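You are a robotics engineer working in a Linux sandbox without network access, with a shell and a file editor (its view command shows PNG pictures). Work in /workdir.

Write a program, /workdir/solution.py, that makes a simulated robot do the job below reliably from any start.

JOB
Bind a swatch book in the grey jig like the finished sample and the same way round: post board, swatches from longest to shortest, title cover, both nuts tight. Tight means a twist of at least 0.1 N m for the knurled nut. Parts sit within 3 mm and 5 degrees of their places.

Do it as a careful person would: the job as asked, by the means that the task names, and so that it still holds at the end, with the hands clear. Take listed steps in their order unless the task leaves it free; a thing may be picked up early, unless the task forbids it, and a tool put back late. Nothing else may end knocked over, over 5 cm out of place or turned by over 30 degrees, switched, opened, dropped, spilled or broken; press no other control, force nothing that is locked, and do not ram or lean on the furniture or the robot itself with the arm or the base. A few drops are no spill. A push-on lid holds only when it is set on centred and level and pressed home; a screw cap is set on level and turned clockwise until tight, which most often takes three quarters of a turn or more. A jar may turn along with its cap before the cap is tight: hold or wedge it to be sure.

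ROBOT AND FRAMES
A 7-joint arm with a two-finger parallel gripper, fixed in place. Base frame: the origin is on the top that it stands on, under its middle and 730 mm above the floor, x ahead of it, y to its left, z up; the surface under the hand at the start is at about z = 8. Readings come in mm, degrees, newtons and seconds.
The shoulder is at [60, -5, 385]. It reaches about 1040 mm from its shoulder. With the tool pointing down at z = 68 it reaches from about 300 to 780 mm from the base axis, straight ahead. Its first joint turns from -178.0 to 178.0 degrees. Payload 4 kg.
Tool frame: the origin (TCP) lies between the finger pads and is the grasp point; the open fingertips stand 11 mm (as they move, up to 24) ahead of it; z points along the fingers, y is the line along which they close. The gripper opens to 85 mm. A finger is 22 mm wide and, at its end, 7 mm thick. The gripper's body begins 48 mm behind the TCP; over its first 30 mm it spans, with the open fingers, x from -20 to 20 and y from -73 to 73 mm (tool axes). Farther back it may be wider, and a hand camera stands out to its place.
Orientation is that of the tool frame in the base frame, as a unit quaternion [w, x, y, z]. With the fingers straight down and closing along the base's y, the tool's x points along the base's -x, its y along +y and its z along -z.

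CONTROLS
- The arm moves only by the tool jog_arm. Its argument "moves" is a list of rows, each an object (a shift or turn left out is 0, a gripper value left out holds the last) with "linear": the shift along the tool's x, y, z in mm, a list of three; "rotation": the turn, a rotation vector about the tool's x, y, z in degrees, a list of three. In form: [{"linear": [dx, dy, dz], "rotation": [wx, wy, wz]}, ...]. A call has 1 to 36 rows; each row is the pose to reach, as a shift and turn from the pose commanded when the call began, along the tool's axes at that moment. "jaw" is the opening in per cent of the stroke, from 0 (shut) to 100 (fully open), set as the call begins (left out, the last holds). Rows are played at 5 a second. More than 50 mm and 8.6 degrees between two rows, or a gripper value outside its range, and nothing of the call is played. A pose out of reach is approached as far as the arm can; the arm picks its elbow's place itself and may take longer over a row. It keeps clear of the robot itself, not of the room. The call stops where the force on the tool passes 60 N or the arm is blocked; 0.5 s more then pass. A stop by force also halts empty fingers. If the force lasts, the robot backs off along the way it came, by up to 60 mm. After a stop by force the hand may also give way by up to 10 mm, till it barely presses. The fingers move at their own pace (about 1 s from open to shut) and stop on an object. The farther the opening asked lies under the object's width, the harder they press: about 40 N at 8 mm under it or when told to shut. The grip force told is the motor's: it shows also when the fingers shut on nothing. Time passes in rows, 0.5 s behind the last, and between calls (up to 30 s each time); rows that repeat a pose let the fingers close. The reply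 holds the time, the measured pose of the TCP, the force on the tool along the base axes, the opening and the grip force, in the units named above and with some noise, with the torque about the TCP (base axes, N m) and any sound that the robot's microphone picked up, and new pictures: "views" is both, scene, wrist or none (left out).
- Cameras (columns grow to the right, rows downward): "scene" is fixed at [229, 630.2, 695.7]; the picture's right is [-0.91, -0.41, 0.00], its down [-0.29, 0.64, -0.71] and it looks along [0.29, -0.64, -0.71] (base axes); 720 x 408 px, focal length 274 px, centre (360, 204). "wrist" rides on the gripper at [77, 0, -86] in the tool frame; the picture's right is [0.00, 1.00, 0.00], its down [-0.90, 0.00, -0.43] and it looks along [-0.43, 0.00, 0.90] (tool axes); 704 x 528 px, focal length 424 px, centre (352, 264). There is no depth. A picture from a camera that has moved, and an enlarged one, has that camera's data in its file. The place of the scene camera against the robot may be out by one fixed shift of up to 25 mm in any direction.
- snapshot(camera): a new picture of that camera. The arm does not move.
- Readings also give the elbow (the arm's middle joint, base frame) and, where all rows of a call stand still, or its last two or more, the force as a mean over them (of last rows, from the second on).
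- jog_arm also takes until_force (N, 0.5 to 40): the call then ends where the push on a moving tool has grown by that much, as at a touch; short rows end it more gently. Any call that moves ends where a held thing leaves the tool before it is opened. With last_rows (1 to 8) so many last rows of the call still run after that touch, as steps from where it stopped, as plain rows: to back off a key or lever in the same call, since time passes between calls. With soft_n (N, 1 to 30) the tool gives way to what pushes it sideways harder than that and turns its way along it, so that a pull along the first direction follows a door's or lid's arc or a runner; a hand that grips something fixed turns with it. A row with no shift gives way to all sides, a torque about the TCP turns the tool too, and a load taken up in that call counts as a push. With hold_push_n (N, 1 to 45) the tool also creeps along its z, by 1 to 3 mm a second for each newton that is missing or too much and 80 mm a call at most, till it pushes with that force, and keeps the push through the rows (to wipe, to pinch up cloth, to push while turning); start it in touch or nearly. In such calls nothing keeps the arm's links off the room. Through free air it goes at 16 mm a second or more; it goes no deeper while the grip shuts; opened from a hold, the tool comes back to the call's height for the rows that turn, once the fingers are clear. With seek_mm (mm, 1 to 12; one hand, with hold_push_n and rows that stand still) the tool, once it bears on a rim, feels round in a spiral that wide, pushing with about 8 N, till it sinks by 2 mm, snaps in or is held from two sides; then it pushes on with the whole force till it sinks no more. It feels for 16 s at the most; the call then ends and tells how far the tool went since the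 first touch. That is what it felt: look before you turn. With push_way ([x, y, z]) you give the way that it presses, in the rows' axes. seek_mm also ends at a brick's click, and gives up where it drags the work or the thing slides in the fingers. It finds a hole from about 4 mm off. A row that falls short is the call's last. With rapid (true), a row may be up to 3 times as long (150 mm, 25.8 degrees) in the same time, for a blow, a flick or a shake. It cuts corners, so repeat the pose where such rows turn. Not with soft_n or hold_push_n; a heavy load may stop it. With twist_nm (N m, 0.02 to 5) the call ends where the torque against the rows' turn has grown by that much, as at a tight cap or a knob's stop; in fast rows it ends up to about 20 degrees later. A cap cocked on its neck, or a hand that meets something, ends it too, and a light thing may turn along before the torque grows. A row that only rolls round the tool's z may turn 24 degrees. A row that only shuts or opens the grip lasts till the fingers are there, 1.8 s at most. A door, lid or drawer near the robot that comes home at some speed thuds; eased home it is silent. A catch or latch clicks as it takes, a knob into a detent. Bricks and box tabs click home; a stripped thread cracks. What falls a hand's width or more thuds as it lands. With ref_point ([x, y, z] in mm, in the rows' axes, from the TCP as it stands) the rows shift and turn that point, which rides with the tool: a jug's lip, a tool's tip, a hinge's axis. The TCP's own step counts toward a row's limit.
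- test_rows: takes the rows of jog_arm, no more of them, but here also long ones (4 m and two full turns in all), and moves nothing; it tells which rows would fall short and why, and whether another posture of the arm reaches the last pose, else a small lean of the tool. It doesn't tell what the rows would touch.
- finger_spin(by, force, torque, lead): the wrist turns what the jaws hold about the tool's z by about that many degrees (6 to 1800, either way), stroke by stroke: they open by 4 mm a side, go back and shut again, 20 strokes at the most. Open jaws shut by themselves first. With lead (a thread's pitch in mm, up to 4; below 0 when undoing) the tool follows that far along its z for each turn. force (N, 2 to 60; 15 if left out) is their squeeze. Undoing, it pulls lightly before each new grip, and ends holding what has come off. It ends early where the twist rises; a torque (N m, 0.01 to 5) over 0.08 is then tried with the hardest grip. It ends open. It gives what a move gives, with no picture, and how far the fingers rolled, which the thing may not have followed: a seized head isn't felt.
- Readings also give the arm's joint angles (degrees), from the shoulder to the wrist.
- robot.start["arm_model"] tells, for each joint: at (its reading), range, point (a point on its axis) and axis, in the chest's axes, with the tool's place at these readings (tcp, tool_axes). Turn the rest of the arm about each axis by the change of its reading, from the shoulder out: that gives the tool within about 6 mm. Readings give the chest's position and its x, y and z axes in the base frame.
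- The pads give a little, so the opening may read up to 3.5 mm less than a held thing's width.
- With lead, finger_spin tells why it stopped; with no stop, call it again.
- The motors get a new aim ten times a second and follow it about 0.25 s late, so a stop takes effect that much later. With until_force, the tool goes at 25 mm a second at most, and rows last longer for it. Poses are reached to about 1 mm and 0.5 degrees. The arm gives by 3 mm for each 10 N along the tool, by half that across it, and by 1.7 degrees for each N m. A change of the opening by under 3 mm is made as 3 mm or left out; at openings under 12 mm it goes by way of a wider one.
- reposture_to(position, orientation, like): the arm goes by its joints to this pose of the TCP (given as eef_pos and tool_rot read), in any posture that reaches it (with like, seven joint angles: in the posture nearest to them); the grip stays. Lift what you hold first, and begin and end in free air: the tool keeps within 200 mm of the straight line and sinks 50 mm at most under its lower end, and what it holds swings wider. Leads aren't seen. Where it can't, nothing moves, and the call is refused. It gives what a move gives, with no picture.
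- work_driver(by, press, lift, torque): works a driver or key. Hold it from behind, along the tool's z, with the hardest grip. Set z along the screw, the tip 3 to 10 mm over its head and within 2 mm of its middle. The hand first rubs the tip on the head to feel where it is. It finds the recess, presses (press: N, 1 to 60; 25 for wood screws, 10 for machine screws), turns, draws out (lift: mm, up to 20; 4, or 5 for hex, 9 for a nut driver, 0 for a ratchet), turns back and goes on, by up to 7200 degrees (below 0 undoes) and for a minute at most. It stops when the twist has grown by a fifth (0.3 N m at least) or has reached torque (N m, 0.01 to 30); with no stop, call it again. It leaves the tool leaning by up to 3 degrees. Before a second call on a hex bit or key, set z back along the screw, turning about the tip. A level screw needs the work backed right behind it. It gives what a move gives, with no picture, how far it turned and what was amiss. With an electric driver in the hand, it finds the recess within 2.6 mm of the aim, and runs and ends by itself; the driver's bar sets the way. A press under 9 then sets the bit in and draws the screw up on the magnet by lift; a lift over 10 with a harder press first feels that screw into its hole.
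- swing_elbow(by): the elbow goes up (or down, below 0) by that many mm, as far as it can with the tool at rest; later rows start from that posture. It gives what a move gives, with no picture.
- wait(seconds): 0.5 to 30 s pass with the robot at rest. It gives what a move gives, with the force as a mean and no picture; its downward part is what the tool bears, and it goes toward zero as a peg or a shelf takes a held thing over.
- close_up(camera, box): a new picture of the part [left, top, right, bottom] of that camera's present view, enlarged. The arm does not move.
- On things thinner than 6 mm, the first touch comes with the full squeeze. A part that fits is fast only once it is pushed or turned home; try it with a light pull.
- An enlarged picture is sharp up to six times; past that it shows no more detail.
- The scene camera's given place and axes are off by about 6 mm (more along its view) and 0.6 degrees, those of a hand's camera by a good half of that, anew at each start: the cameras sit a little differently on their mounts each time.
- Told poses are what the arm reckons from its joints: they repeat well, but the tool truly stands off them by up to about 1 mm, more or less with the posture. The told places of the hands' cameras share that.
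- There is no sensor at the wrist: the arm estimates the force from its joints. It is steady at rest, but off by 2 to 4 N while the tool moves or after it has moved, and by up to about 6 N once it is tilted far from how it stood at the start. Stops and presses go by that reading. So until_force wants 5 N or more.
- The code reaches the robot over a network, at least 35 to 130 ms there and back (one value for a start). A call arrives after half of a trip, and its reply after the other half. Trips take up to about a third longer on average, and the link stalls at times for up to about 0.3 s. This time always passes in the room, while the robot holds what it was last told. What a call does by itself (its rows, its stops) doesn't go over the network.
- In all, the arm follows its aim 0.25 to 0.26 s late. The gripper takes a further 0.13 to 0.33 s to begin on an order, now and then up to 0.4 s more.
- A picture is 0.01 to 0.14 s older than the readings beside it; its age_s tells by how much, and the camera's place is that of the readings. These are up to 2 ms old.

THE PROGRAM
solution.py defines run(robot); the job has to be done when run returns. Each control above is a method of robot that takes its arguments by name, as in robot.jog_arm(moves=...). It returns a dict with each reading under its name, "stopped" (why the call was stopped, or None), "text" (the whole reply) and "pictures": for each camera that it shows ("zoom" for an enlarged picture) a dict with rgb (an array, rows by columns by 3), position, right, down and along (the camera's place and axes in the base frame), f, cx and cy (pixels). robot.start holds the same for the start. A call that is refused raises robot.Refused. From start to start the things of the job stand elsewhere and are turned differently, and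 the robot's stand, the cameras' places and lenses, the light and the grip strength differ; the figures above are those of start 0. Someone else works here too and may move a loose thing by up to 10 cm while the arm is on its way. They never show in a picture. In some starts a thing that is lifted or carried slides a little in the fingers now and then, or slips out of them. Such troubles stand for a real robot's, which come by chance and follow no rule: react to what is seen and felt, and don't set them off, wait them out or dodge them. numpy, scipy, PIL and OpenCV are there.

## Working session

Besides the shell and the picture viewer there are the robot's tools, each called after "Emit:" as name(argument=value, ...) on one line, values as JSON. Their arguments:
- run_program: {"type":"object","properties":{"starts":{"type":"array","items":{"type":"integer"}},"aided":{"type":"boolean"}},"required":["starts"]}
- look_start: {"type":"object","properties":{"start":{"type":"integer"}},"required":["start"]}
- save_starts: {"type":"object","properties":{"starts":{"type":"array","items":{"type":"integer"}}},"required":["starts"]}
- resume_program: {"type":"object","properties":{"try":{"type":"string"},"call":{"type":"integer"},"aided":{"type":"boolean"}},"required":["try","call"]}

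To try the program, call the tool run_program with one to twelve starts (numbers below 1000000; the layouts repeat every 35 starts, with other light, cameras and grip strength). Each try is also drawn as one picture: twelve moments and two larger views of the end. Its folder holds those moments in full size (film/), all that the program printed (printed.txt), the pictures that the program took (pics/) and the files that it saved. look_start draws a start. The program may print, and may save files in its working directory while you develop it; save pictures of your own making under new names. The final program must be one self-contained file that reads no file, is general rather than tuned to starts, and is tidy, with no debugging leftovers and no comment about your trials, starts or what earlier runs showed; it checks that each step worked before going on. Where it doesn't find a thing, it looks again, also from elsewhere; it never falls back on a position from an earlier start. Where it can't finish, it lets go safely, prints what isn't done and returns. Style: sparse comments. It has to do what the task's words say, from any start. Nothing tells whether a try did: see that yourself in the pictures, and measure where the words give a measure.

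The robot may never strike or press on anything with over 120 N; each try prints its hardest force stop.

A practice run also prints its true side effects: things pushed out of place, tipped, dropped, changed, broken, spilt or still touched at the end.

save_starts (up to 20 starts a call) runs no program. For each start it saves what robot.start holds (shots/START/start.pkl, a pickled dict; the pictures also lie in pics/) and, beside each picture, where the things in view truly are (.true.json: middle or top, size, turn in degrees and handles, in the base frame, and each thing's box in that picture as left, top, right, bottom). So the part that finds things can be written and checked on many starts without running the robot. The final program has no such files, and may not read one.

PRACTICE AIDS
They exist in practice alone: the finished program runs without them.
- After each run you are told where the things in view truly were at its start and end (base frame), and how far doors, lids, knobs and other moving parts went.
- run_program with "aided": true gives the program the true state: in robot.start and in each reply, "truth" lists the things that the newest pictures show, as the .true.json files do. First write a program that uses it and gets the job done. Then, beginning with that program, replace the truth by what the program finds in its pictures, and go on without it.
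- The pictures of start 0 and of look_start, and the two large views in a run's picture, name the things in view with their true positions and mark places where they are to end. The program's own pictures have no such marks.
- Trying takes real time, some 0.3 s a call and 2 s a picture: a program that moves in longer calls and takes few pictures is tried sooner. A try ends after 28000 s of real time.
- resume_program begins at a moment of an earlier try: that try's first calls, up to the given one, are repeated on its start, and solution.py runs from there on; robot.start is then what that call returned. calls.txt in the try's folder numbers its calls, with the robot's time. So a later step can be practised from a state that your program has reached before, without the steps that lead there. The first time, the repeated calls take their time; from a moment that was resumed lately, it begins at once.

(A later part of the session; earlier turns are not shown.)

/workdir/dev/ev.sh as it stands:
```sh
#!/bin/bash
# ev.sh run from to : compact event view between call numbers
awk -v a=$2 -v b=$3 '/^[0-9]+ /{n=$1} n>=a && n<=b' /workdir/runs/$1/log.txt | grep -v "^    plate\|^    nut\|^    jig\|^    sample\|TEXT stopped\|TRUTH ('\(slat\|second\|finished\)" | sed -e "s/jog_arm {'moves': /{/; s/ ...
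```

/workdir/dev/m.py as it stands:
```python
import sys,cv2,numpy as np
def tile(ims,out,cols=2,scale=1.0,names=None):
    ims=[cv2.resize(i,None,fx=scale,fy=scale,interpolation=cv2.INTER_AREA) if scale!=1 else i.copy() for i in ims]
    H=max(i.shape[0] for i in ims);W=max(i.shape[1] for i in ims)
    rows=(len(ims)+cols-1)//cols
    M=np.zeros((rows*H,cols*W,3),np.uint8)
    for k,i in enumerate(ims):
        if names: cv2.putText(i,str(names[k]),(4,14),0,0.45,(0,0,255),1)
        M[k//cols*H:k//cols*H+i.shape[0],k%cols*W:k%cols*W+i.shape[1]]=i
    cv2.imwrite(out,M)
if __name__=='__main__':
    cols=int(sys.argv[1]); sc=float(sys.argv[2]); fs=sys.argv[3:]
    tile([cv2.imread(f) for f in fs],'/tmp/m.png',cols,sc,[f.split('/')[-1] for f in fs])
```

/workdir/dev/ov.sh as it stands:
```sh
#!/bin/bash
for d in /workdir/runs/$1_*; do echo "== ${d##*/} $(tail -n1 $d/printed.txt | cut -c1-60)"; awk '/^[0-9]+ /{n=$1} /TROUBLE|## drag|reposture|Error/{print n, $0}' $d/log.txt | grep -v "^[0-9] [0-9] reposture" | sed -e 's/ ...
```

Emit:
run_program(starts=[52,53,54,55,56,57,58,59,60,61,62,63])

```text
start 52: the program ran to its end; ended at 835 s after 245 calls; force stops 0; side effects: none; picture: runs/020_start52/film.png
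truly, at the start (base frame, mm): post board middle [524.0, 240.0, 29.0], turned -26.0 degrees; paper swatch middle [262.0, 113.0, 10.0], turned -179.0 degrees; paper swatch middle [714.0, 131.0, 10.0], turned 174.0 degrees; paper swatch middle [260.0, 281.0, 10.0], turned -179.0 degrees; paper swatch middle [695.0, -36.0, 10.0], turned 174.0 degrees; paper swatch middle [262.0, 29.0, 10.0], turned -179.0 degrees; paper swatch middle [724.0, 215.0, 10.0], turned 174.0 degrees; paper swatch middle [705.0, 48.0, 10.0], turned 174.0 degrees; title cover middle [261.0, 197.0, 10.0], turned -179.0 degrees; knurled nut middle [359.0, 265.0, 6.0], turned -4.0 degrees; knurled nut middle [443.0, 21.0, 6.0], turned 29.0 degrees; slat rest middle [483.0, 290.0, 4.0], turned 179.0 degrees; slat rest middle [261.0, 155.0, 4.0], turned -179.0 degrees; slat rest middle [709.0, 89.0, 4.0], turned 174.0 degrees; finished sample middle [410.0, -90.0, 37.0], turned -178.0 degrees
truly, at the end (base frame, mm): post board middle [480.0, 90.0, 31.0], turned 180.0 degrees; paper swatch middle [485.0, 90.0, 13.0], turned 180.0 degrees; paper swatch middle [490.0, 90.0, 18.0], turned 180.0 degrees; paper swatch middle [495.0, 90.0, 22.0], turned 180.0 degrees; paper swatch middle [500.0, 90.0, 27.0], turned 179.0 degrees; paper swatch middle [506.0, 90.0, 31.0], turned 179.0 degrees; paper swatch middle [511.0, 90.0, 36.0], turned 180.0 degrees; paper swatch middle [515.0, 89.0, 40.0], turned 180.0 degrees; title cover middle [521.0, 89.0, 44.0], turned 180.0 degrees; knurled nut middle [489.0, 75.0, 51.0], turned -40.0 degrees; knurled nut middle [551.0, 75.0, 51.0], turned 43.0 degrees; finished sample middle [410.0, -90.0, 37.0], turned -178.0 degrees; slat rest middle [483.0, 290.0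, 4.0], turned 179.0 degrees; slat rest middle [709.0, 89.0, 4.0], turned 174.0 degrees; slat rest middle [261.0, 155.0, 4.0], turned -179.0 degrees
truly, parts that move: second left window handle turns from 0 (shut) to 90 (open) degrees: 0 at the start, 0 to 0 on the way, 0 at the end; second left window sash turns from 0 (shut) to 80 (open) degrees: 0 at the start, 0 to 0 on the way, 0 at the end
The swatch book is bound and both nuts are tight.

start 53: the program ran to its end; ended at 816 s after 244 calls; force stops 0; side effects: none; picture: runs/020_start53/film.png
truly, at the start (base frame, mm): post board middle [496.0, 303.0, 31.0], turned 165.0 degrees; paper swatch middle [257.0, 139.0, 10.0], turned 180.0 degrees; paper swatch middle [770.0, 184.0, 10.0], turned -176.0 degrees; paper swatch middle [258.0, 307.0, 10.0], turned 180.0 degrees; paper swatch middle [783.0, 16.0, 10.0], turned -176.0 degrees; paper swatch middle [257.0, 55.0, 10.0], turned 180.0 degrees; paper swatch middle [763.0, 267.0, 10.0], turned -176.0 degrees; paper swatch middle [776.0, 100.0, 10.0], turned -176.0 degrees; title cover middle [258.0, 223.0, 10.0], turned 180.0 degrees; knurled nut middle [624.0, 68.0, 6.0], turned -151.0 degrees; knurled nut middle [432.0, -1.0, 6.0], turned -17.0 degrees; slat rest middle [518.0, 319.0, 4.0], turned -167.0 degrees; finished sample middle [574.0, -47.0, 37.0], turned -171.0 degrees; slat rest middle [773.0, 142.0, 4.0], turned -176.0 degrees; slat rest middle [258.0, 181.0, 4.0], turned 180.0 degrees
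truly, at the end (base frame, mm): post board middle [530.0, 140.0, 31.0], turned 180.0 degrees; paper swatch middle [534.0, 140.0, 13.0], turned 180.0 degrees; paper swatch middle [539.0, 140.0, 18.0], turned 180.0 degrees; paper swatch middle [544.0, 140.0, 22.0], turned 180.0 degrees; paper swatch middle [549.0, 140.0, 27.0], turned 180.0 degrees; paper swatch middle [554.0, 140.0, 31.0], turned 180.0 degrees; paper swatch middle [559.0, 140.0, 36.0], turned 180.0 degrees; paper swatch middle [564.0, 140.0, 40.0], turned -180.0 degrees; title cover middle [569.0, 140.0, 44.0], turned 180.0 degrees; knurled nut middle [601.0, 125.0, 51.0], turned -156.0 degrees; knurled nut middle [539.0, 125.0, 51.0], turned -13.0 degrees; finished sample middle [574.0, -47.0, 37.0], turned -171.0 degrees; slat rest middle [518.0, 319.0, 4.0], turned -167.0 degrees; slat rest middle [773.0, 142.0, 4.0], turned -176.0 degrees; slat rest middle [258.0, 181.0, 4.0], turned 180.0 degrees
truly, parts that move: second left window handle turns from 0 (shut) to 90 (open) degrees: 0 at the start, 0 to 0 on the way, 0 at the end; second left window sash turns from 0 (shut) to 80 (open) degrees: 0 at the start, 0 to 0 on the way, 0 at the end
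The swatch book is bound and both nuts are tight.

start 54: the program ran to its end; ended at 855 s after 247 calls; force stops 0; side effects: none; picture: runs/020_start54/film.png
truly, at the start (base frame, mm): post board middle [507.0, 167.0, 31.0], turned -82.0 degrees; paper swatch middle [275.0, 171.0, 10.0], turned -174.0 degrees; paper swatch middle [713.0, 166.0, 10.0], turned 175.0 degrees; paper swatch middle [257.0, 338.0, 10.0], turned -174.0 degrees; paper swatch middle [699.0, -2.0, 10.0], turned 175.0 degrees; paper swatch middle [284.0, 87.0, 10.0], turned -174.0 degrees; paper swatch middle [719.0, 249.0, 10.0], turned 175.0 degrees; paper swatch middle [706.0, 82.0, 10.0], turned 175.0 degrees; title cover middle [266.0, 254.0, 10.0], turned -174.0 degrees; knurled nut middle [421.0, 247.0, 6.0], turned -65.0 degrees; knurled nut middle [318.0, 1.0, 6.0], turned -97.0 degrees; slat rest middle [480.0, 320.0, 4.0], turned -180.0 degrees; slat rest middle [271.0, 213.0, 4.0], turned -174.0 degrees; finished sample middle [497.0, -27.0, 37.0], turned -165.0 degrees; slat rest middle [709.0, 124.0, 4.0], turned 175.0 degrees
truly, at the end (base frame, mm): post board middle [480.0, 140.0, 31.0], turned 180.0 degrees; paper swatch middle [485.0, 140.0, 13.0], turned 180.0 degrees; paper swatch middle [491.0, 140.0, 18.0], turned 180.0 degrees; paper swatch middle [496.0, 140.0, 22.0], turned 180.0 degrees; paper swatch middle [501.0, 140.0, 27.0], turned 180.0 degrees; paper swatch middle [505.0, 140.0, 31.0], turned 180.0 degrees; paper swatch middle [511.0, 140.0, 36.0], turned 180.0 degrees; paper swatch middle [515.0, 140.0, 40.0], turned -180.0 degrees; title cover middle [520.0, 140.0, 44.0], turned -180.0 degrees; knurled nut middle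 [489.0, 125.0, 51.0], turned -107.0 degrees; knurled nut middle [551.0, 125.0, 51.0], turned -103.0 degrees; finished sample middle [497.0, -27.0, 37.0], turned -165.0 degrees; slat rest middle [480.0, 320.0, 4.0], turned -180.0 degrees; slat rest middle [709.0, 124.0, 4.0], turned 175.0 degrees; slat rest middle [271.0, 212.0, 4.0], turned -174.0 degrees
truly, parts that move: second left window handle turns from 0 (shut) to 90 (open) degrees: 0 at the start, 0 to 0 on the way, 0 at the end; second left window sash turns from 0 (shut) to 80 (open) degrees: 0 at the start, 0 to 0 on the way, 0 at the end
The swatch book is bound and both nuts are tight.

start 55: the program ran to its end; ended at 796 s after 243 calls; force stops 0; side effects: none; picture: runs/020_start55/film.png
truly, at the start (base frame, mm): post board middle [483.0, 235.0, 27.0], turned 95.0 degrees; paper swatch middle [217.0, 126.0, 10.0], turned 172.0 degrees; paper swatch middle [697.0, 174.0, 10.0], turned -177.0 degrees; paper swatch middle [239.0, 293.0, 10.0], turned 172.0 degrees; paper swatch middle [705.0, 6.0, 10.0], turned -177.0 degrees; paper swatch middle [206.0, 43.0, 10.0], turned 172.0 degrees; paper swatch middle [693.0, 258.0, 10.0], turned -177.0 degrees; paper swatch middle [701.0, 90.0, 10.0], turned -177.0 degrees; title cover middle [228.0, 210.0, 10.0], turned 172.0 degrees; knurled nut middle [592.0, 61.0, 6.0], turned -129.0 degrees; knurled nut middle [445.0, -6.0, 6.0], turned -63.0 degrees; slat rest middle [481.0, 290.0, 4.0], turned -176.0 degrees; slat rest middle [223.0, 168.0, 4.0], turned 172.0 degrees; finished sample middle [418.0, -103.0, 37.0], turned 169.0 degrees; slat rest middle [699.0, 132.0, 4.0], turned -177.0 degrees
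truly, at the end (base frame, mm): post board middle [480.0, 90.0, 31.0], turned 180.0 degrees; paper swatch middle [485.0, 90.0, 13.0], turned 180.0 degrees; paper swatch middle [490.0, 90.0, 18.0], turned 180.0 degrees; paper swatch middle [495.0, 90.0, 22.0], turned 180.0 degrees; paper swatch middle [500.0, 89.0, 27.0], turned -180.0 degrees; paper swatch middle [505.0, 89.0, 31.0], turned -180.0 degrees; paper swatch middle [510.0, 90.0, 36.0], turned 179.0 degrees; paper swatch middle [515.0, 89.0, 40.0], turned 180.0 degrees; title cover middle [520.0, 90.0, 44.0], turned -180.0 degrees; knurled nut middle [551.0, 75.0, 51.0], turned -134.0 degrees; knurled nut middle [489.0, 75.0, 51.0], turned -75.0 degrees; finished sample middle [418.0, -103.0, 37.0], turned 169.0 degrees; slat rest middle [481.0, 290.0, 4.0], turned -176.0 degrees; slat rest middle [699.0, 132.0, 4.0], turned -177.0 degrees; slat rest middle [223.0, 168.0, 4.0], turned 172.0 degrees
truly, parts that move: second left window sash turns from 0 (shut) to 80 (open) degrees: 0 at the start, 0 to 0 on the way, 0 at the end
The swatch book is bound and both nuts are tight.

start 56: the program ran to its end; ended at 910 s after 293 calls; force stops 0; side effects: none; picture: runs/020_start56/film.png
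truly, at the start (base frame, mm): post board middle [599.0, 199.0, 31.0], turned -119.0 degrees; paper swatch middle [309.0, 77.0, 10.0], turned 165.0 degrees; paper swatch middle [753.0, 136.0, 10.0], turned 176.0 degrees; paper swatch middle [352.0, 240.0, 10.0], turned 165.0 degrees; paper swatch middle [740.0, -31.0, 10.0], turned 176.0 degrees; paper swatch middle [287.0, -4.0, 10.0], turned 165.0 degrees; paper swatch middle [759.0, 220.0, 10.0], turned 176.0 degrees; paper swatch middle [747.0, 52.0, 10.0], turned 176.0 degrees; title cover middle [330.0, 159.0, 10.0], turned 165.0 degrees; knurled nut middle [408.0, -159.0, 6.0], turned -46.0 degrees; knurled nut middle [604.0, 104.0, 6.0], turned 127.0 degrees; finished sample middle [546.0, -104.0, 37.0], turned -156.0 degrees; second left window handle middle [285.0, -329.0, 447.0], turned to 0.0 degrees (shut 0.0, open 90.0); second left window sash middle [539.0, -403.0, 585.0], turned to 0.0 degrees (shut 0.0, open 80.0)
truly, at the end (base frame, mm): post board middle [530.0, 40.0, 31.0], turned 180.0 degrees; paper swatch middle [535.0, 40.0, 13.0], turned 180.0 degrees; paper swatch middle [540.0, 40.0, 18.0], turned 180.0 degrees; paper swatch middle [545.0, 40.0, 22.0], turned 180.0 degrees; paper swatch middle [550.0, 40.0, 27.0], turned 180.0 degrees; paper swatch middle [555.0, 40.0, 31.0], turned 180.0 degrees; paper swatch middle [561.0, 40.0, 36.0], turned 180.0 degrees; paper swatch middle [565.0, 40.0, 40.0], turned -180.0 degrees; title cover middle [570.0, 40.0, 44.0], turned -179.0 degrees; knurled nut middle [539.0, 25.0, 51.0], turned -55.0 degrees; knurled nut middle [601.0, 25.0, 51.0], turned 51.0 degrees; finished sample middle [546.0, -104.0, 37.0], turned -156.0 degrees; slat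 rest middle [530.0, 220.0, 4.0], turned -180.0 degrees; slat rest middle [750.0, 94.0, 4.0], turned 176.0 degrees; slat rest middle [320.0, 118.0, 4.0], turned 165.0 degrees
truly, parts that move: second left window handle turns from 0 (shut) to 90 (open) degrees: 0 at the start, 0 to 0 on the way, 0 at the end; second left window sash turns from 0 (shut) to 80 (open) degrees: 0 at the start, 0 to 0 on the way, 0 at the end
The swatch book is bound and both nuts are tight.

start 57: the program ran to its end; ended at 831 s after 245 calls; force stops 0; side effects: none; picture: runs/020_start57/film.png
truly, at the start (base frame, mm): post board middle [543.0, 329.0, 31.0], turned -156.0 degrees; paper swatch middle [312.0, 150.0, 10.0], turned -177.0 degrees; paper swatch middle [738.0, 209.0, 10.0], turned -164.0 degrees; paper swatch middle [304.0, 318.0, 10.0], turned -177.0 degrees; paper swatch middle [783.0, 47.0, 10.0], turned -164.0 degrees; paper swatch middle [316.0, 66.0, 10.0], turned -177.0 degrees; paper swatch middle [715.0, 290.0, 10.0], turned -164.0 degrees; paper swatch middle [760.0, 128.0, 10.0], turned -164.0 degrees; title cover middle [308.0, 234.0, 10.0], turned -177.0 degrees; knurled nut middle [611.0, 78.0, 6.0], turned 84.0 degrees; knurled nut middle [597.0, 227.0, 6.0], turned 176.0 degrees; second left window sash middle [539.0, -303.0, 585.0], turned to 0.0 degrees (shut 0.0, open 80.0); finished sample middle [511.0, 4.0, 37.0], turned -178.0 degrees
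truly, at the end (base frame, mm): post board middle [530.0, 140.0, 31.0], turned 180.0 degrees; paper swatch middle [534.0, 140.0, 13.0], turned 180.0 degrees; paper swatch middle [540.0, 139.0, 18.0], turned 180.0 degrees; paper swatch middle [545.0, 140.0, 22.0], turned 180.0 degrees; paper swatch middle [550.0, 140.0, 27.0], turned 180.0 degrees; paper swatch middle [555.0, 140.0, 31.0], turned 180.0 degrees; paper swatch middle [560.0, 140.0, 36.0], turned 180.0 degrees; paper swatch middle [565.0, 140.0, 40.0], turned 180.0 degrees; title cover middle [570.0, 140.0, 44.0], turned 179.0 degrees; knurled nut middle [601.0, 125.0, 51.0], turned -4.0 degrees; knurled nut middle [539.0, 125.0, 51.0], turned 137.0 degrees; finished sample middle [511.0, 4.0, 37.0], turned -178.0 degrees; slat rest middle [530.0, 320.0, 4.0], turned -180.0 degrees; slat rest middle [749.0, 168.0, 4.0], turned -164.0 degrees; slat rest middle [310.0, 192.0, 4.0], turned -177.0 degrees
truly, parts that move: second left window sash turns from 0 (shut) to 80 (open) degrees: 0 at the start, 0 to 0 on the way, 0 at the end
The swatch book is bound and both nuts are tight.

start 58: the program ran to its end; ended at 825 s after 246 calls; force stops 0; side effects: none; picture: runs/020_start58/film.png
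truly, at the start (base frame, mm): post board middle [526.0, 317.0, 31.0], turned 160.0 degrees; paper swatch middle [263.0, 61.0, 10.0], turned 180.0 degrees; paper swatch middle [752.0, 195.0, 10.0], turned 176.0 degrees; paper swatch middle [264.0, 229.0, 10.0], turned 180.0 degrees; paper swatch middle [741.0, 27.0, 10.0], turned 176.0 degrees; paper swatch middle [263.0, -23.0, 10.0], turned 180.0 degrees; paper swatch middle [757.0, 279.0, 10.0], turned 176.0 degrees; paper swatch middle [746.0, 111.0, 10.0], turned 176.0 degrees; title cover middle [263.0, 145.0, 10.0], turned 180.0 degrees; knurled nut middle [618.0, 232.0, 6.0], turned -57.0 degrees; knurled nut middle [629.0, -6.0, 6.0], turned -71.0 degrees; second left window handle middle [285.0, -229.0, 447.0], turned to 0.0 degrees (shut 0.0, open 90.0); second left window sash middle [539.0, -303.0, 585.0], turned to 0.0 degrees (shut 0.0, open 80.0); finished sample middle [494.0, 18.0, 37.0], turned 171.0 degrees
truly, at the end (base frame, mm): post board middle [530.0, 140.0, 31.0], turned 180.0 degrees; paper swatch middle [535.0, 140.0, 13.0], turned 180.0 degrees; paper swatch middle [540.0, 140.0, 18.0], turned -180.0 degrees; paper swatch middle [545.0, 140.0, 22.0], turned -180.0 degrees; paper swatch middle [550.0, 140.0, 27.0], turned -180.0 degrees; paper swatch middle [555.0, 140.0, 31.0], turned -180.0 degrees; paper swatch middle [560.0, 140.0, 36.0], turned -180.0 degrees; paper swatch middle [565.0, 140.0, 40.0], turned 180.0 degrees; title cover middle [570.0, 140.0, 44.0], turned 179.0 degrees; knurled nut middle [539.0, 125.0, 51.0], turned -80.0 degrees; knurled nut middle [601.0, 125.0, 51.0], turned -71.0 degrees; finished sample middle [494.0, 18.0, 37.0], turned 171.0 degrees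; slat rest middle [749.0, 153.0, 4.0], turned 176.0 degrees; slat rest middle [557.0, 338.0, 4.0], turned 178.0 degrees; slat rest middle [263.0, 103.0, 4.0], turned 180.0 degrees
truly, parts that move: second left window handle turns from 0 (shut) to 90 (open) degrees: 0 at the start, 0 to 0 on the way, 0 at the end; second left window sash turns from 0 (shut) to 80 (open) degrees: 0 at the start, 0 to 0 on the way, 0 at the end
The swatch book is bound and both nuts are tight.

start 59: the program ran to its end; ended at 801 s after 243 calls; force stops 0; side effects: none; picture: runs/020_start59/film.png
truly, at the start (base frame, mm): post board middle [462.0, 276.0, 30.0], turned 177.0 degrees; paper swatch middle [242.0, 119.0, 10.0], turned 179.0 degrees; paper swatch middle [695.0, 179.0, 10.0], turned 173.0 degrees; paper swatch middle [245.0, 287.0, 10.0], turned 179.0 degrees; paper swatch middle [675.0, 12.0, 10.0], turned 173.0 degrees; paper swatch middle [240.0, 35.0, 10.0], turned 179.0 degrees; paper swatch middle [704.0, 262.0, 10.0], turned 173.0 degrees; paper swatch middle [685.0, 95.0, 10.0], turned 173.0 degrees; title cover middle [243.0, 203.0, 10.0], turned 179.0 degrees; knurled nut middle [552.0, 74.0, 6.0], turned 113.0 degrees; knurled nut middle [367.0, 344.0, 6.0], turned -78.0 degrees; slat rest middle [480.0, 320.0, 4.0], turned -180.0 degrees; slat rest middle [242.0, 161.0, 4.0], turned 179.0 degrees
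truly, at the end (base frame, mm): post board middle [480.0, 140.0, 31.0], turned 180.0 degrees; paper swatch middle [484.0, 140.0, 13.0], turned 180.0 degrees; paper swatch middle [489.0, 139.0, 18.0], turned 180.0 degrees; paper swatch middle [494.0, 139.0, 22.0], turned 180.0 degrees; paper swatch middle [499.0, 140.0, 27.0], turned 180.0 degrees; paper swatch middle [505.0, 139.0, 31.0], turned -180.0 degrees; paper swatch middle [509.0, 140.0, 36.0], turned 179.0 degrees; paper swatch middle [514.0, 140.0, 40.0], turned -180.0 degrees; title cover middle [520.0, 140.0, 44.0], turned 180.0 degrees; knurled nut middle [551.0, 125.0, 51.0], turned 30.0 degrees; knurled nut middle [489.0, 125.0, 51.0], turned -129.0 degrees; finished sample middle [431.0, -61.0, 37.0], turned -157.0 degrees; slat rest middle [480.0, 320.0, 4.0], turned 180.0 degrees; slat rest middle [690.0, 137.0, 4.0], turned 173.0 degrees; slat rest middle [242.0, 161.0, 4.0], turned 179.0 degrees
truly, parts that move: second left window sash turns from 0 (shut) to 80 (open) degrees: 0 at the start, 0 to 0 on the way, 0 at the end
The swatch book is bound and both nuts are tight.

start 60: the program ran to its end; ended at 836 s after 259 calls; force stops 0; side effects: none; picture: runs/020_start60/film.png
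truly, at the start (base frame, mm): post board middle [595.0, 284.0, 32.0], turned 26.0 degrees; paper swatch middle [291.0, 27.0, 10.0], turned -178.0 degrees; paper swatch middle [760.0, 102.0, 10.0], turned -180.0 degrees; paper swatch middle [284.0, 195.0, 10.0], turned -178.0 degrees; paper swatch middle [760.0, -66.0, 10.0], turned -180.0 degrees; paper swatch middle [294.0, -57.0, 10.0], turned -178.0 degrees; paper swatch middle [759.0, 186.0, 10.0], turned -180.0 degrees; paper swatch middle [760.0, 18.0, 10.0], turned -180.0 degrees; title cover middle [288.0, 111.0, 10.0], turned -178.0 degrees; knurled nut middle [547.0, 27.0, 6.0], turned -67.0 degrees; knurled nut middle [383.0, 114.0, 6.0], turned -46.0 degrees; finished sample middle [510.0, -99.0, 37.0], turned -169.0 degrees; slat rest middle [535.0, 263.0, 4.0], turned 180.0 degrees; slat rest middle [760.0, 60.0, 4.0], turned -180.0 degrees; slat rest middle [289.0, 69.0, 4.0], turned -178.0 degrees
truly, at the end (base frame, mm): post board middle [530.0, 90.0, 31.0], turned 180.0 degrees; paper swatch middle [535.0, 90.0, 13.0], turned 180.0 degrees; paper swatch middle [540.0, 90.0, 18.0], turned 179.0 degrees; paper swatch middle [545.0, 90.0, 22.0], turned 180.0 degrees; paper swatch middle [550.0, 90.0, 27.0], turned 179.0 degrees; paper swatch middle [555.0, 90.0, 31.0], turned 179.0 degrees; paper swatch middle [560.0, 90.0, 36.0], turned 180.0 degrees; paper swatch middle [565.0, 89.0, 40.0], turned 180.0 degrees; title cover middle [570.0, 89.0, 44.0], turned 180.0 degrees; knurled nut middle [601.0, 75.0, 51.0], turned -152.0 degrees; knurled nut middle [539.0, 75.0, 51.0], turned -76.0 degrees; finished sample middle [510.0, -99.0, 37.0], turned -169.0 degrees; slat rest middle [535.0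, 263.0, 4.0], turned 180.0 degrees; slat rest middle [761.0, 65.0, 4.0], turned -180.0 degrees; slat rest middle [289.0, 68.0, 4.0], turned -178.0 degrees
truly, parts that move: second left window handle turns from 0 (shut) to 90 (open) degrees: 0 at the start, 0 to 0 on the way, 0 at the end; second left window sash turns from 0 (shut) to 80 (open) degrees: 0 at the start, 0 to 0 on the way, 0 at the end
The swatch book is bound and both nuts are tight.

start 61: the program ran to its end; ended at 834 s after 244 calls; force stops 0; side effects: none; picture: runs/020_start61/film.png
truly, at the start (base frame, mm): post board middle [569.0, 304.0, 30.0], turned 50.0 degrees; paper swatch middle [286.0, 149.0, 10.0], turned 165.0 degrees; paper swatch middle [756.0, 193.0, 10.0], turned 163.0 degrees; paper swatch middle [328.0, 312.0, 10.0], turned 165.0 degrees; paper swatch middle [708.0, 33.0, 10.0], turned 163.0 degrees; paper swatch middle [265.0, 68.0, 10.0], turned 165.0 degrees; paper swatch middle [781.0, 274.0, 10.0], turned 163.0 degrees; paper swatch middle [732.0, 113.0, 10.0], turned 163.0 degrees; title cover middle [307.0, 230.0, 10.0], turned 165.0 degrees; knurled nut middle [462.0, -123.0, 6.0], turned 52.0 degrees; knurled nut middle [418.0, 108.0, 6.0], turned 45.0 degrees; slat rest middle [296.0, 190.0, 4.0], turned 165.0 degrees; slat rest middle [530.0, 320.0, 4.0], turned -180.0 degrees
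truly, at the end (base frame, mm): post board middle [530.0, 140.0, 31.0], turned 180.0 degrees; paper swatch middle [535.0, 140.0, 13.0], turned 180.0 degrees; paper swatch middle [540.0, 140.0, 18.0], turned 180.0 degrees; paper swatch middle [546.0, 140.0, 22.0], turned 180.0 degrees; paper swatch middle [551.0, 140.0, 27.0], turned 179.0 degrees; paper swatch middle [556.0, 140.0, 31.0], turned 180.0 degrees; paper swatch middle [561.0, 140.0, 36.0], turned 180.0 degrees; paper swatch middle [566.0, 140.0, 40.0], turned 179.0 degrees; title cover middle [571.0, 140.0, 44.0], turned 179.0 degrees; knurled nut middle [539.0, 125.0, 51.0], turned 133.0 degrees; knurled nut middle [601.0, 125.0, 51.0], turned 25.0 degrees; finished sample middle [513.0, -24.0, 37.0], turned -178.0 degrees; slat rest middle [530.0, 320.0, 4.0], turned -180.0 degrees; slat rest middle [744.0, 153.0, 4.0], turned 163.0 degrees; slat rest middle [296.0, 190.0, 4.0], turned 165.0 degrees
truly, parts that move: second left window sash turns from 0 (shut) to 80 (open) degrees: 0 at the start, 0 to 0 on the way, 0 at the end
The swatch book is bound and both nuts are tight.

start 62: the program ran to its end; ended at 816 s after 248 calls; force stops 0; side effects: none; picture: runs/020_start62/film.png
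truly, at the start (base frame, mm): post board middle [588.0, 291.0, 31.0], turned -24.0 degrees; paper swatch middle [317.0, 82.0, 10.0], turned -169.0 degrees; paper swatch middle [781.0, 184.0, 10.0], turned 176.0 degrees; paper swatch middle [285.0, 247.0, 10.0], turned -169.0 degrees; paper swatch middle [769.0, 17.0, 10.0], turned 176.0 degrees; paper swatch middle [333.0, -1.0, 10.0], turned -169.0 degrees; paper swatch middle [788.0, 268.0, 10.0], turned 176.0 degrees; paper swatch middle [775.0, 101.0, 10.0], turned 176.0 degrees; title cover middle [301.0, 164.0, 10.0], turned -169.0 degrees; knurled nut middle [555.0, 176.0, 6.0], turned -14.0 degrees; knurled nut middle [487.0, 171.0, 6.0], turned -66.0 degrees; second left window handle middle [285.0, -279.0, 447.0], turned to 0.0 degrees (shut 0.0, open 90.0); finished sample middle [550.0, -22.0, 37.0], turned 166.0 degrees; second left window sash middle [539.0, -353.0, 585.0], turned to 0.0 degrees (shut 0.0, open 80.0); slat rest middle [309.0, 123.0, 4.0], turned -169.0 degrees
truly, at the end (base frame, mm): post board middle [530.0, 90.0, 31.0], turned 180.0 degrees; paper swatch middle [535.0, 90.0, 13.0], turned 180.0 degrees; paper swatch middle [541.0, 90.0, 18.0], turned 180.0 degrees; paper swatch middle [546.0, 89.0, 22.0], turned 180.0 degrees; paper swatch middle [551.0, 89.0, 27.0], turned 180.0 degrees; paper swatch middle [555.0, 89.0, 31.0], turned 180.0 degrees; paper swatch middle [561.0, 89.0, 36.0], turned 180.0 degrees; paper swatch middle [566.0, 90.0, 40.0], turned 180.0 degrees; title cover middle [571.0, 90.0, 44.0], turned 180.0 degrees; knurled nut middle [601.0, 75.0, 51.0], turned -35.0 degrees; knurled nut middle [539.0, 75.0, 51.0], turned -88.0 degrees; finished sample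 middle [550.0, -22.0, 37.0], turned 166.0 degrees; slat rest middle [548.0, 264.0, 4.0], turned 173.0 degrees; slat rest middle [309.0, 123.0, 4.0], turned -169.0 degrees; slat rest middle [778.0, 142.0, 4.0], turned 176.0 degrees
truly, parts that move: second left window handle turns from 0 (shut) to 90 (open) degrees: 0 at the start, 0 to 0 on the way, 0 at the end; second left window sash turns from 0 (shut) to 80 (open) degrees: 0 at the start, 0 to 0 on the way, 0 at the end
The swatch book is bound and both nuts are tight.

start 63: the program ran to its end; ended at 849 s after 243 calls; force stops 0; side effects: none; picture: runs/020_start63/film.png
truly, at the start (base frame, mm): post board middle [584.0, 318.0, 31.0], turned -165.0 degrees; paper swatch middle [307.0, 114.0, 10.0], turned 170.0 degrees; paper swatch middle [729.0, 111.0, 10.0], turned 174.0 degrees; paper swatch middle [337.0, 280.0, 10.0], turned 170.0 degrees; paper swatch middle [711.0, -56.0, 10.0], turned 174.0 degrees; paper swatch middle [292.0, 32.0, 10.0], turned 170.0 degrees; paper swatch middle [738.0, 194.0, 10.0], turned 174.0 degrees; paper swatch middle [720.0, 27.0, 10.0], turned 174.0 degrees; title cover middle [322.0, 197.0, 10.0], turned 170.0 degrees; knurled nut middle [441.0, 226.0, 6.0], turned -101.0 degrees; knurled nut middle [596.0, 204.0, 6.0], turned 38.0 degrees; finished sample middle [503.0, -61.0, 37.0], turned -176.0 degrees; slat rest middle [725.0, 69.0, 4.0], turned 174.0 degrees; slat rest middle [530.0, 320.0, 4.0], turned -180.0 degrees; slat rest middle [314.0, 156.0, 4.0], turned 170.0 degrees; second left window handle middle [285.0, -229.0, 447.0], turned to 0.0 degrees (shut 0.0, open 90.0)
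truly, at the end (base frame, mm): post board middle [530.0, 140.0, 31.0], turned 180.0 degrees; paper swatch middle [535.0, 140.0, 13.0], turned 180.0 degrees; paper swatch middle [540.0, 141.0, 18.0], turned 180.0 degrees; paper swatch middle [546.0, 140.0, 22.0], turned 179.0 degrees; paper swatch middle [550.0, 140.0, 27.0], turned 179.0 degrees; paper swatch middle [556.0, 140.0, 31.0], turned 179.0 degrees; paper swatch middle [561.0, 140.0, 36.0], turned 179.0 degrees; paper swatch middle [566.0, 140.0, 40.0], turned 179.0 degrees; title cover middle [571.0, 140.0, 44.0], turned 179.0 degrees; knurled nut middle [539.0, 125.0, 51.0], turned -125.0 degrees; knurled nut middle [601.0, 125.0, 51.0], turned -14.0 degrees; finished sample middle [503.0, -61.0, 37.0], turned -176.0 degrees; slat rest middle [725.0, 69.0, 4.0], turned 174.0 degrees; slat rest middle [530.0, 320.0, 4.0], turned -180.0 degrees; slat rest middle [314.0, 156.0, 4.0], turned 170.0 degrees
truly, parts that move: second left window handle turns from 0 (shut) to 90 (open) degrees: 0 at the start, 0 to 0 on the way, 0 at the end; second left window sash turns from 0 (shut) to 80 (open) degrees: 0 at the start, 0 to 0 on the way, 0 at the end
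The swatch book is bound and both nuts are tight.
```

```bash
cd /workdir; dev/ov.sh 020; cat dev/t_letter.py; cat dev/pv.py
```

```text
== 020_start52 The swatch book is bound and both nuts are tight.

== 020_start53 The swatch book is bound and both nuts are tight.

== 020_start54 The swatch book is bound and both nuts are tight.

== 020_start55 The swatch book is bound and both nuts are tight.

== 020_start56 The swatch book is bound and both nuts are tight.
90 yellow SLIP 6:;101 yellow SLIP 11:;137 yellow the yellow does not lie in its place;202 red the red is not properly in the fingers;
== 020_start57 The swatch book is bound and both nuts are tight.

== 020_start58 The swatch book is bound and both nuts are tight.

== 020_start59 The swatch book is bound and both nuts are tight.

== 020_start60 The swatch book is bound and both nuts are tight.
53 blue SLIP 5:;
== 020_start61 The swatch book is bound and both nuts are tight.

== 020_start62 The swatch book is bound and both nuts are tight.

== 020_start63 The swatch book is bound and both nuts are tight.

from lib import *
pose=lambda s:(lambda c: frame(c[:3],Rotation.from_euler('xyz',c[3:],degrees=True).as_matrix()))(np.array(s.split(),float))
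def con(view,T,xs,ys):
    p=apply(T,grid(xs,ys,[3])); p=p[view.shows(p)]
    if len(p)<100: return None
    l=view.sample(view.signal[...,0],view.project(p)); a,b=np.percentile(l,[20,90]); return round((b-a)/(a+20),2)
A=[];B=[];C=[]
for d in sorted(glob.glob('/workdir/runs/01[4-9]_*')):
    run=os.path.basename(d)
    try: P,view,jig,sample,log=load_run(run)
    except Exception as e: continue
    n=0; first=True
    for l in log.splitlines():
        m=re.match(r'(\d+) ',l)
        if m: n=int(m.group(1))
        m=re.match(r'## hover title cover \[(.*?)\] (.*)',l)
        if m and float(m.group(2))>0.6:
            T=pose(m.group(1)); v=view(n)
            a=con(v,T,np.arange(-35,36.),np.arange(-2,22.)); b=con(v,T,np.arange(-24,25.),np.arange(-24,-6.))
            if a is not None: A.append((a,run,n))
            if b is not None: B.append((b,run,n))
            if first:
                for k in sorted(P)[1:6]:
                    a=con(view(k),T,np.arange(-35,36.),np.arange(-2,22.))
                    if a is not None: C.append((a,run,k))
            first=False
for X in (A,B,C): X.sort(); print(len(X),X[:4],X[len(X)//2],X[-4:])
import sys,pickle,cv2,numpy as np
sys.path.insert(0,'/workdir/dev')
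from m import tile
# pv.py cols scale run:call ...
cols,sc=int(sys.argv[1]),float(sys.argv[2]); ims=[];C={}
for a in sys.argv[3:]:
    run,n=a.split(':')
    if run not in C: C[run]=dict(pickle.load(open(f'/workdir/runs/{run}/pics.pkl','rb')))
    for k in n.split(','): ims.append((f'{run}:{k}',cv2.imdecode(C[run][int(k)]['pictures']['wrist']['rgb'],1)[:,:,::-1].copy()))
tile([i for _,i in ims],'/tmp/m.png',cols,sc,[n for n,_ in ims])
```

View /workdir/runs/020_start62/film.png

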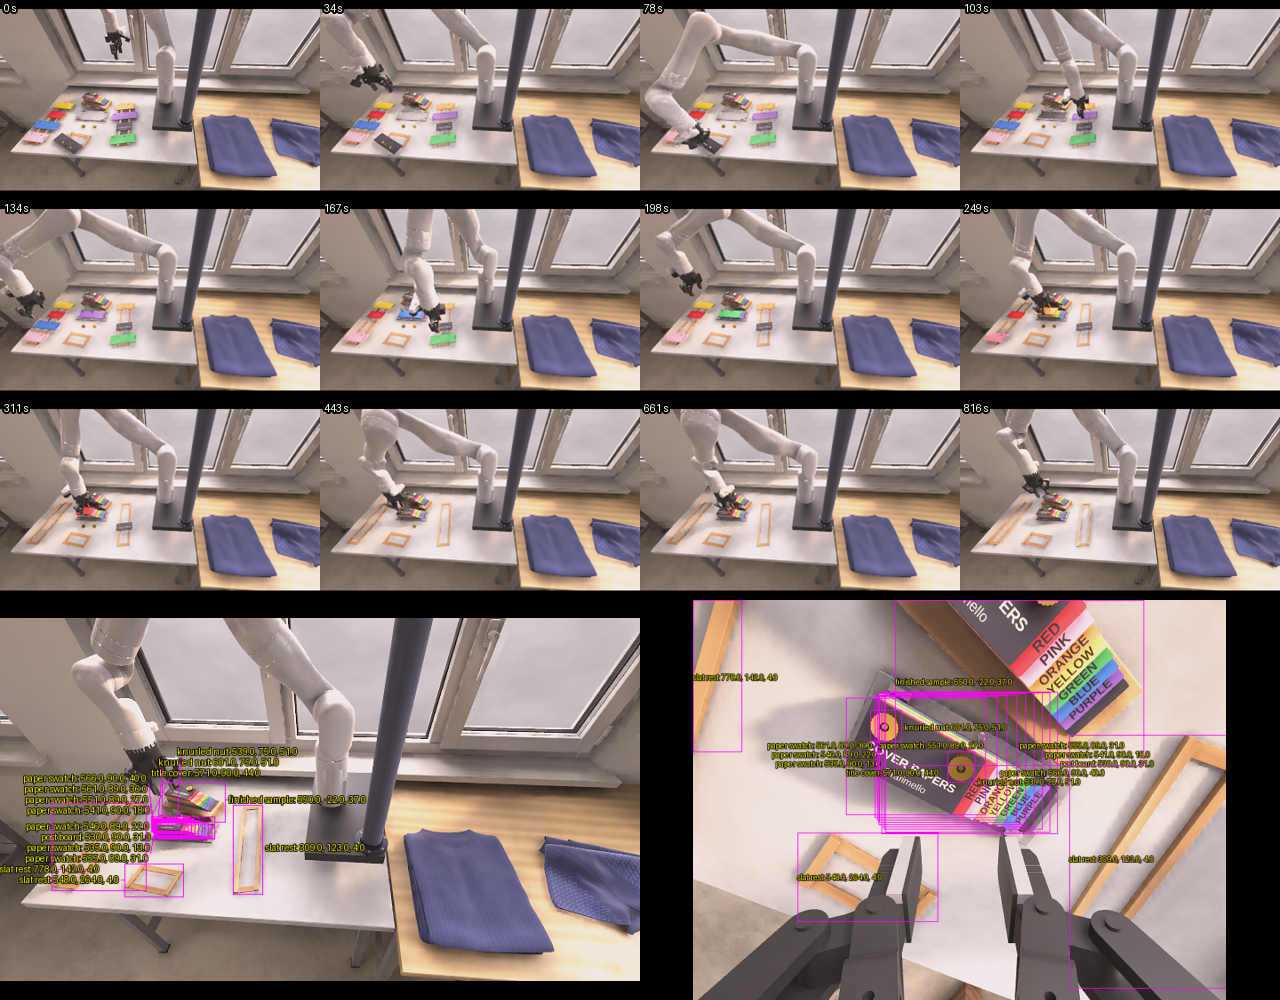

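```bash
cd /workdir; dev/ev.sh 020_start56 86 150 | cut -c1-130; dev/ev.sh 020_start56 194 208 | cut -c1-130
```

```text
86 {1} [741.2, -30.5, 42.7] F [-1.9, 1.5, -0.5] w 66.4 0.1 
87 {6, uf: 6.0} [740.4, -31.2, 25] F [1.5, -0.9, -1.1] w 66.4 0.1 
88 {1} [740.3, -31.2, 28.5] F [-2.7, 0.7, 0.8] w 66.4 0.1 
89 {5, jaw: 56.9} [740.3, -31.2, 28.3] F [-2.7, 0.9, 0.1] w 54.0 24.4 
90 {6} [740.9, -31, 103.2] F [-0.2, 2.2, 0.9] w 48.1 0.0 stopped in row 6: the held thing left the tool
## TROUBLE ('yellow swatch',) the arm stopped: stopped in row 6: the held thing left the tool
91 {2} [740.9, -30.9, 123.8] F [-0.7, -0.3, 0] w 48.1 0.0 
92 {1} [740.7, -30.7, 134.4] F [-1.5, 0.8, 0] w 48.1 0.0 
93 {6, jaw: 100, V} [720.2, -30.6, 229.6] F [-0.1, 2, 1.1] w 85.3 0.1 
## grip yellow swatch [-20. 0. 18.99 180. 0. 0. ] 0.2
94 {6, jaw: 77.5, V} [741.5, -31, 153.5] F [-1.6, 0.4, -0.3] w 65.9 0.0 
## hover yellow swatch [762.34 -32.52 9.52 -0.07 -0.27 -4.15] 0.92
## grip yellow swatch [-20. 0. 18.99 180. 0. 0. ] 0.1
95 {7, jaw: 77.5, V} [741.9, -30.8, 51.1] F [-2.6, 0.6, -0.3] w 65.9 0.1 
## close yellow swatch [762.74 -32.46 8.77 0.06 -0.13 -4.17] 0.89
96 {1} [743, -31, 41.7] F [-1.8, 0.5, 1.8] w 65.9 0.0 
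97 {6, uf: 6.0} [742.3, -31.1, 24.6] F [-2.9, 1, 0.3] w 65.9 0.0 
98 {1} [743.3, -31.3, 28.1] F [-1.7, 1.8, -0.1] w 65.9 0.1 
99 {5, jaw: 56.9} [742.2, -31.1, 28.2] F [-2.2, 1.9, 1.2] w 54.0 23.7 
100 {6} [742.4, -30.5, 103.5] F [-2.7, 1, -0.3] w 54.0 24.2 
101 {17, V} [580.2, 119.6, 103.8] F [-0.5, 1.9, 1.8] w 47.7 0.0 stopped in row 11: the held thing left the tool
## TROUBLE ('yellow swatch',) the arm stopped: stopped in row 11: the held thing left the tool
102 {2} [580.3, 119.5, 124.4] F [-0.2, 1.9, 0.6] w 47.7 0.1 
103 {1} [579.8, 119.2, 134.8] F [0.2, 0.8, 0.5] w 47.7 0.1 
104 {6, jaw: 100, V} [560.6, 119.7, 230.3] F [-0.5, 2.2, 2] w 85.3 0.1 
## grip yellow swatch [ -14. -3.43 14.05 -170.11 0. 0. ] 3.5
105 {6, jaw: 77.5, V} [604.3, 142.2, 147.7] F [-0.5, 0.6, -0.4] w 66.4 0.0 
## hover yellow swatch [623.37 121.94 10.15 -19.89 -0.24 9.38] 0.81
## grip yellow swatch [ 14. -3.45 14.03 -170.05 0. 0. ] 8.6
106 {7, jaw: 77.5, V} [636, 129.6, 47.3] F [-1.2, 1.4, -0.7] w 66.4 0.1 
## close yellow swatch [624.05 121.96 10.17 -20.09 -0.07 9.34] 0.84
107 {1} [637.2, 128.3, 38.3] F [-0.9, -0.4, 0.6] w 66.4 0.0 
108 {6, uf: 6.0} [638, 125.1, 23.7] F [-1.6, 0.5, 2.2] w 66.4 0.1 stopped in row 6: force
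109 {1} [637.9, 125.3, 24.8] F [-1.8, 0.2, 1.4] w 66.4 0.0 
110 {5, jaw: 56.9} [637.8, 125.2, 26.3] F [-2.3, 0.5, 5.5] w 54.0 20.9 
111 {6} [637.6, 125.4, 98.6] F [-0.9, 1.2, 1] w 54.0 20.2 
112 {8, V} [554.2, 97.4, 100] F [0.1, 0.3, 0.3] w 54.0 20.3 
## held yellow swatch [ 15.09 -2.47 16.81 -170.08 -0.76 0.4 ] 0.55
## posts [ 0.26 0.1 0. 0. 0. -0.07] 0.71 [ 0.38 0.38 -0. 0. 0. 0.07] 0.81 79
113 {4} [585.4, 38.5, 89] F [-1.5, 2.2, 1] w 54.0 20.4 
114 {4, V} [585.6, 37.9, 77.8] F [-1.6, 1.9, 0.6] w 54.0 20.2 
## held yellow swatch [ 14.82 -2.4 16.45 -170.07 -0.64 0.34] 0.57
115 {2} [586, 37.8, 73.6] F [-0.1, 2.3, 0.8] w 54.0 20.5 
116 {7, uf: 6.0} [585.1, 38, 64.8] F [1, 1.7, 0.8] w 54.0 20.0 
117 {4, V} [585.1, 38, 64.7] F [0.9, 1.7, 0.9] w 54.0 20.5 
## held yellow swatch [ 14.76 -2.33 16.39 -170.13 -0.75 0.37] 0.54
## holes at [40.23 40.08] [-0.15 0.1 40.2 0.17 -0.13 -0.11]
118 {10, uf: 6.0} [585.3, 37.6, 49.6] F [-1.9, -1.2, 2.8] w 54.0 20.9 stopped in row 9: force
119 {4, uf: 12.0} [585.4, 37.5, 49.2] F [-2.7, -0.2, 2.6] w 54.0 20.6 stopped in row 4: force
## left 8.30948282582115
120 {4, jaw: 77.5} [585, 38.3, 48.6] F [-1, -0.6, -0.3] w 65.5 0.1 
121 {2} [585, 38.7, 63.2] F [0.4, 1.2, -0.1] w 65.5 0.1 
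122 {2} [584.9, 38, 99.1] F [-1.4, 1.2, 0.8] w 65.5 0.1 
123 {5, jaw: 100, V} [550.4, 40.1, 123.8] F [-1.3, 2.6, -1] w 85.3 0.1 
## seated yellow swatch [ 0.89 0.71 1.71 -0.17 -0.11 -0.02] 0.74
124 {7, jaw: 0.0} [570.4, 27.5, 123.7] F [-1.3, 0.8, -0.7] w 0.0 33.6 
125 {1} [570.9, 27.3, 84.9] F [0.3, 2.1, -0.1] w 0.0 33.7 
126 {18, uf: 12.0} [570.3, 27.3, 53] F [-1.4, -0.1, 7.6] w 0.0 32.3 
## pressed 0.31666911692644106
127 {2} [569.5, 27.6, 109.4] F [-1.3, 1.1, 2.6] w 0.0 33.8 
128 {5, jaw: 100, V} [549.7, 39.8, 124.1] F [-0.8, 1.3, -1.9] w 85.3 0.1 
## seated yellow swatch [ 1. 0.62 1.62 -0.04 -0.25 -0.02] 0.74
129 {7, jaw: 0.0} [570.6, 27.4, 123.5] F [-0.9, 1.6, 1.7] w 0.0 29.4 
130 {1} [570.8, 27.1, 85.7] F [0.4, 0.7, 0.1] w 0.0 30.3 
131 {18, uf: 12.0} [570.6, 26.9, 53] F [-2.9, 3.4, 7.8] w 0.0 31.9 
## pressed 0.31666911692644106
132 {2} [569.5, 27.2, 108.6] F [-1.1, 2, 0.4] w 0.0 29.7 
133 {5, jaw: 100, V} [550.3, 40.1, 123.8] F [-0.2, 1.8, 2.2] w 85.3 0.1 
## seated yellow swatch [ 0.94 0.81 1.64 -0.18 -0.09 -0.02] 0.72
134 {7, jaw: 0.0} [570.2, 27.1, 123.6] F [-0.5, 0.8, 0.5] w 0.0 33.4 
135 {1} [570, 26.8, 84.4] F [0.1, -0.1, 0.3] w 0.0 33.6 
136 {18, uf: 12.0} [570.8, 27.1, 53] F [-1.9, 1.9, 5.2] w 0.0 31.7 
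## pressed 0.31666911692644106
137 {2} [569.9, 26.8, 109.2] F [-2.1, 3, 0.7] w 0.0 33.6 
## TROUBLE ('yellow swatch',) the yellow swatch does not lie in its place
138 {2} [570.7, 26.8, 128.8] F [-0.2, 1.4, -0.5] w 0.0 33.9 
139 {1} [570.1, 26.6, 134.7] F [0.4, -0.3, 0.3] w 0.0 34.0 
140 {5, jaw: 100, V} [550.5, 40.3, 124.3] F [0.5, -0.4, 0.2] w 84.8 0.0 
## seated yellow swatch [ 1.02 0.52 1.67 0.08 -0.12 -0. ] 0.79
141 {7, jaw: 0.0} [570, 27.6, 123.8] F [-0.6, 0, -0.9] w 0.0 33.9 
142 {1} [570.9, 27.4, 86.6] F [-1.6, 1, 1.4] w 0.0 33.5 
143 {18, uf: 12.0} [570.8, 27.3, 53] F [-2, 0, 5] w 0.0 32.0 
## pressed 0.31666911692644106
144 {2} [570.4, 27, 110.2] F [-3, 1.5, 0.1] w 0.0 33.6 
145 {5, jaw: 100, V} [550.1, 40, 124.5] F [-1, 0.1, 0] w 85.3 0.1 
## seated yellow swatch [ 0.78 0.5 1.65 -0.05 -0.13 -0.01] 0.76
146 {7, jaw: 0.0} [571, 27.2, 124.4] F [-1, 1.1, 0.4] w 0.0 32.9 
147 {1} [571.1, 27.4, 85.9] F [-1.2, -0.5, 0.7] w 0.0 33.0 
148 {18, uf: 12.0} [571.1, 27.7, 53.2] F [-2.6, 2.1, 3.5] w 0.0 32.2 
## pressed 0.5166691169264439
149 {2} [570.6, 27.3, 109.9] F [-0.7, 0.4, -1.5] w 0.0 32.8 
150 {5, jaw: 100, V} [550.1, 40.6, 124.3] F [-0.6, 1.3, 0.9] w 85.3 0.1 
## seated yellow swatch [ 1.26 0.57 1.5 -0.05 -0.05 -0.03] 0.74
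## grip orange swatch [-10.84 0. 19.59 180. 12. 0. ] 1.4
194 {1} [745.5, 53.1, 27.7] F [-1.4, -1.8, 1.1] w 65.9 0.0 
195 {5, jaw: 56.9} [745.6, 53.2, 28.1] F [-1.2, -1.5, 1] w 54.0 24.5 
196 {6} [745.8, 53, 102.9] F [-2, 1.2, -1.5] w 54.0 24.0 
197 {13, V} [534.7, 103.2, 103.7] F [-0.2, 1.4, -0.5] w 53.5 21.2 
## held red swatch [ -7.32 0.29 24.36 179.57 -5.29 -0.03] 0.85
## posts [ 0.62 0.9 0. 0. 0. -0.44] 0.73 [ 0.51 0.7 0. -0. 0. -0.35] 0.64 48
198 {4} [563.5, 41.5, 96] F [-1.2, 2.8, -0.7] w 53.5 20.9 
199 {4, V} [563.6, 41.5, 84.4] F [0.3, 1, -0.1] w 53.5 20.7 
## held red swatch [ -7.4 0.39 24.21 179.44 -5.41 0.06] 0.81
200 {2} [563.6, 40.7, 81.4] F [-0.3, 1.6, 1.3] w 51.2 16.2 
201 {7, uf: 6.0} [563.7, 40.7, 81.6] F [-0.4, 1.9, 1.2] w 47.2 0.1 stopped in row 1: the held thing left the tool
202 {4, V} [563.6, 40.8, 81.5] F [-0.4, 1.9, 1.1] w 47.2 0.1 
## held red swatch [ -9.32 0.11 23.38 179.47 -7.04 -0.57] 0.28
## TROUBLE ('red swatch',) the red swatch is not properly in the fingers
203 {2} [561.7, 40.4, 101.5] F [-1.7, 2.3, 0.3] w 47.2 0.1 
204 {2} [561.6, 40.3, 134.8] F [-0.3, 1, -0.8] w 47.2 0.0 
205 {6, jaw: 100, V} [543.5, 40.5, 230] F [0.2, 2.5, 2.1] w 85.3 0.0 
206 {6, jaw: 100, V} [565.5, 39.3, 138.1] F [-0.2, -0.1, -1.5] w 85.3 0.1 
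## seated red swatch [ 0.25 -0.47 0.8 -0.07 -0.54 0.15] 0.76
## grip title cover [ 0. 0. 18.99 180. 0. 0. ] 0.5
207 {10, jaw: 77.5, V} [330.2, 158.6, 151.7] F [-2.7, 2.6, -0.1] w 66.4 0.0 
## hover title cover [330.43 158.74 7.51 -0.05 0.03 -14.85] 0.71
## grip title cover [ 0. 0. 18.99 180. 0. 0. ] 0.5
208 {7, jaw: 77.5, V} [330.7, 158.5, 49.5] F [-1.8, 2.3, 0.8] w 66.4 0.1 
## close title cover [330.8 158.68 8.19 -0.08 0.02 -14.86] 0.72
```

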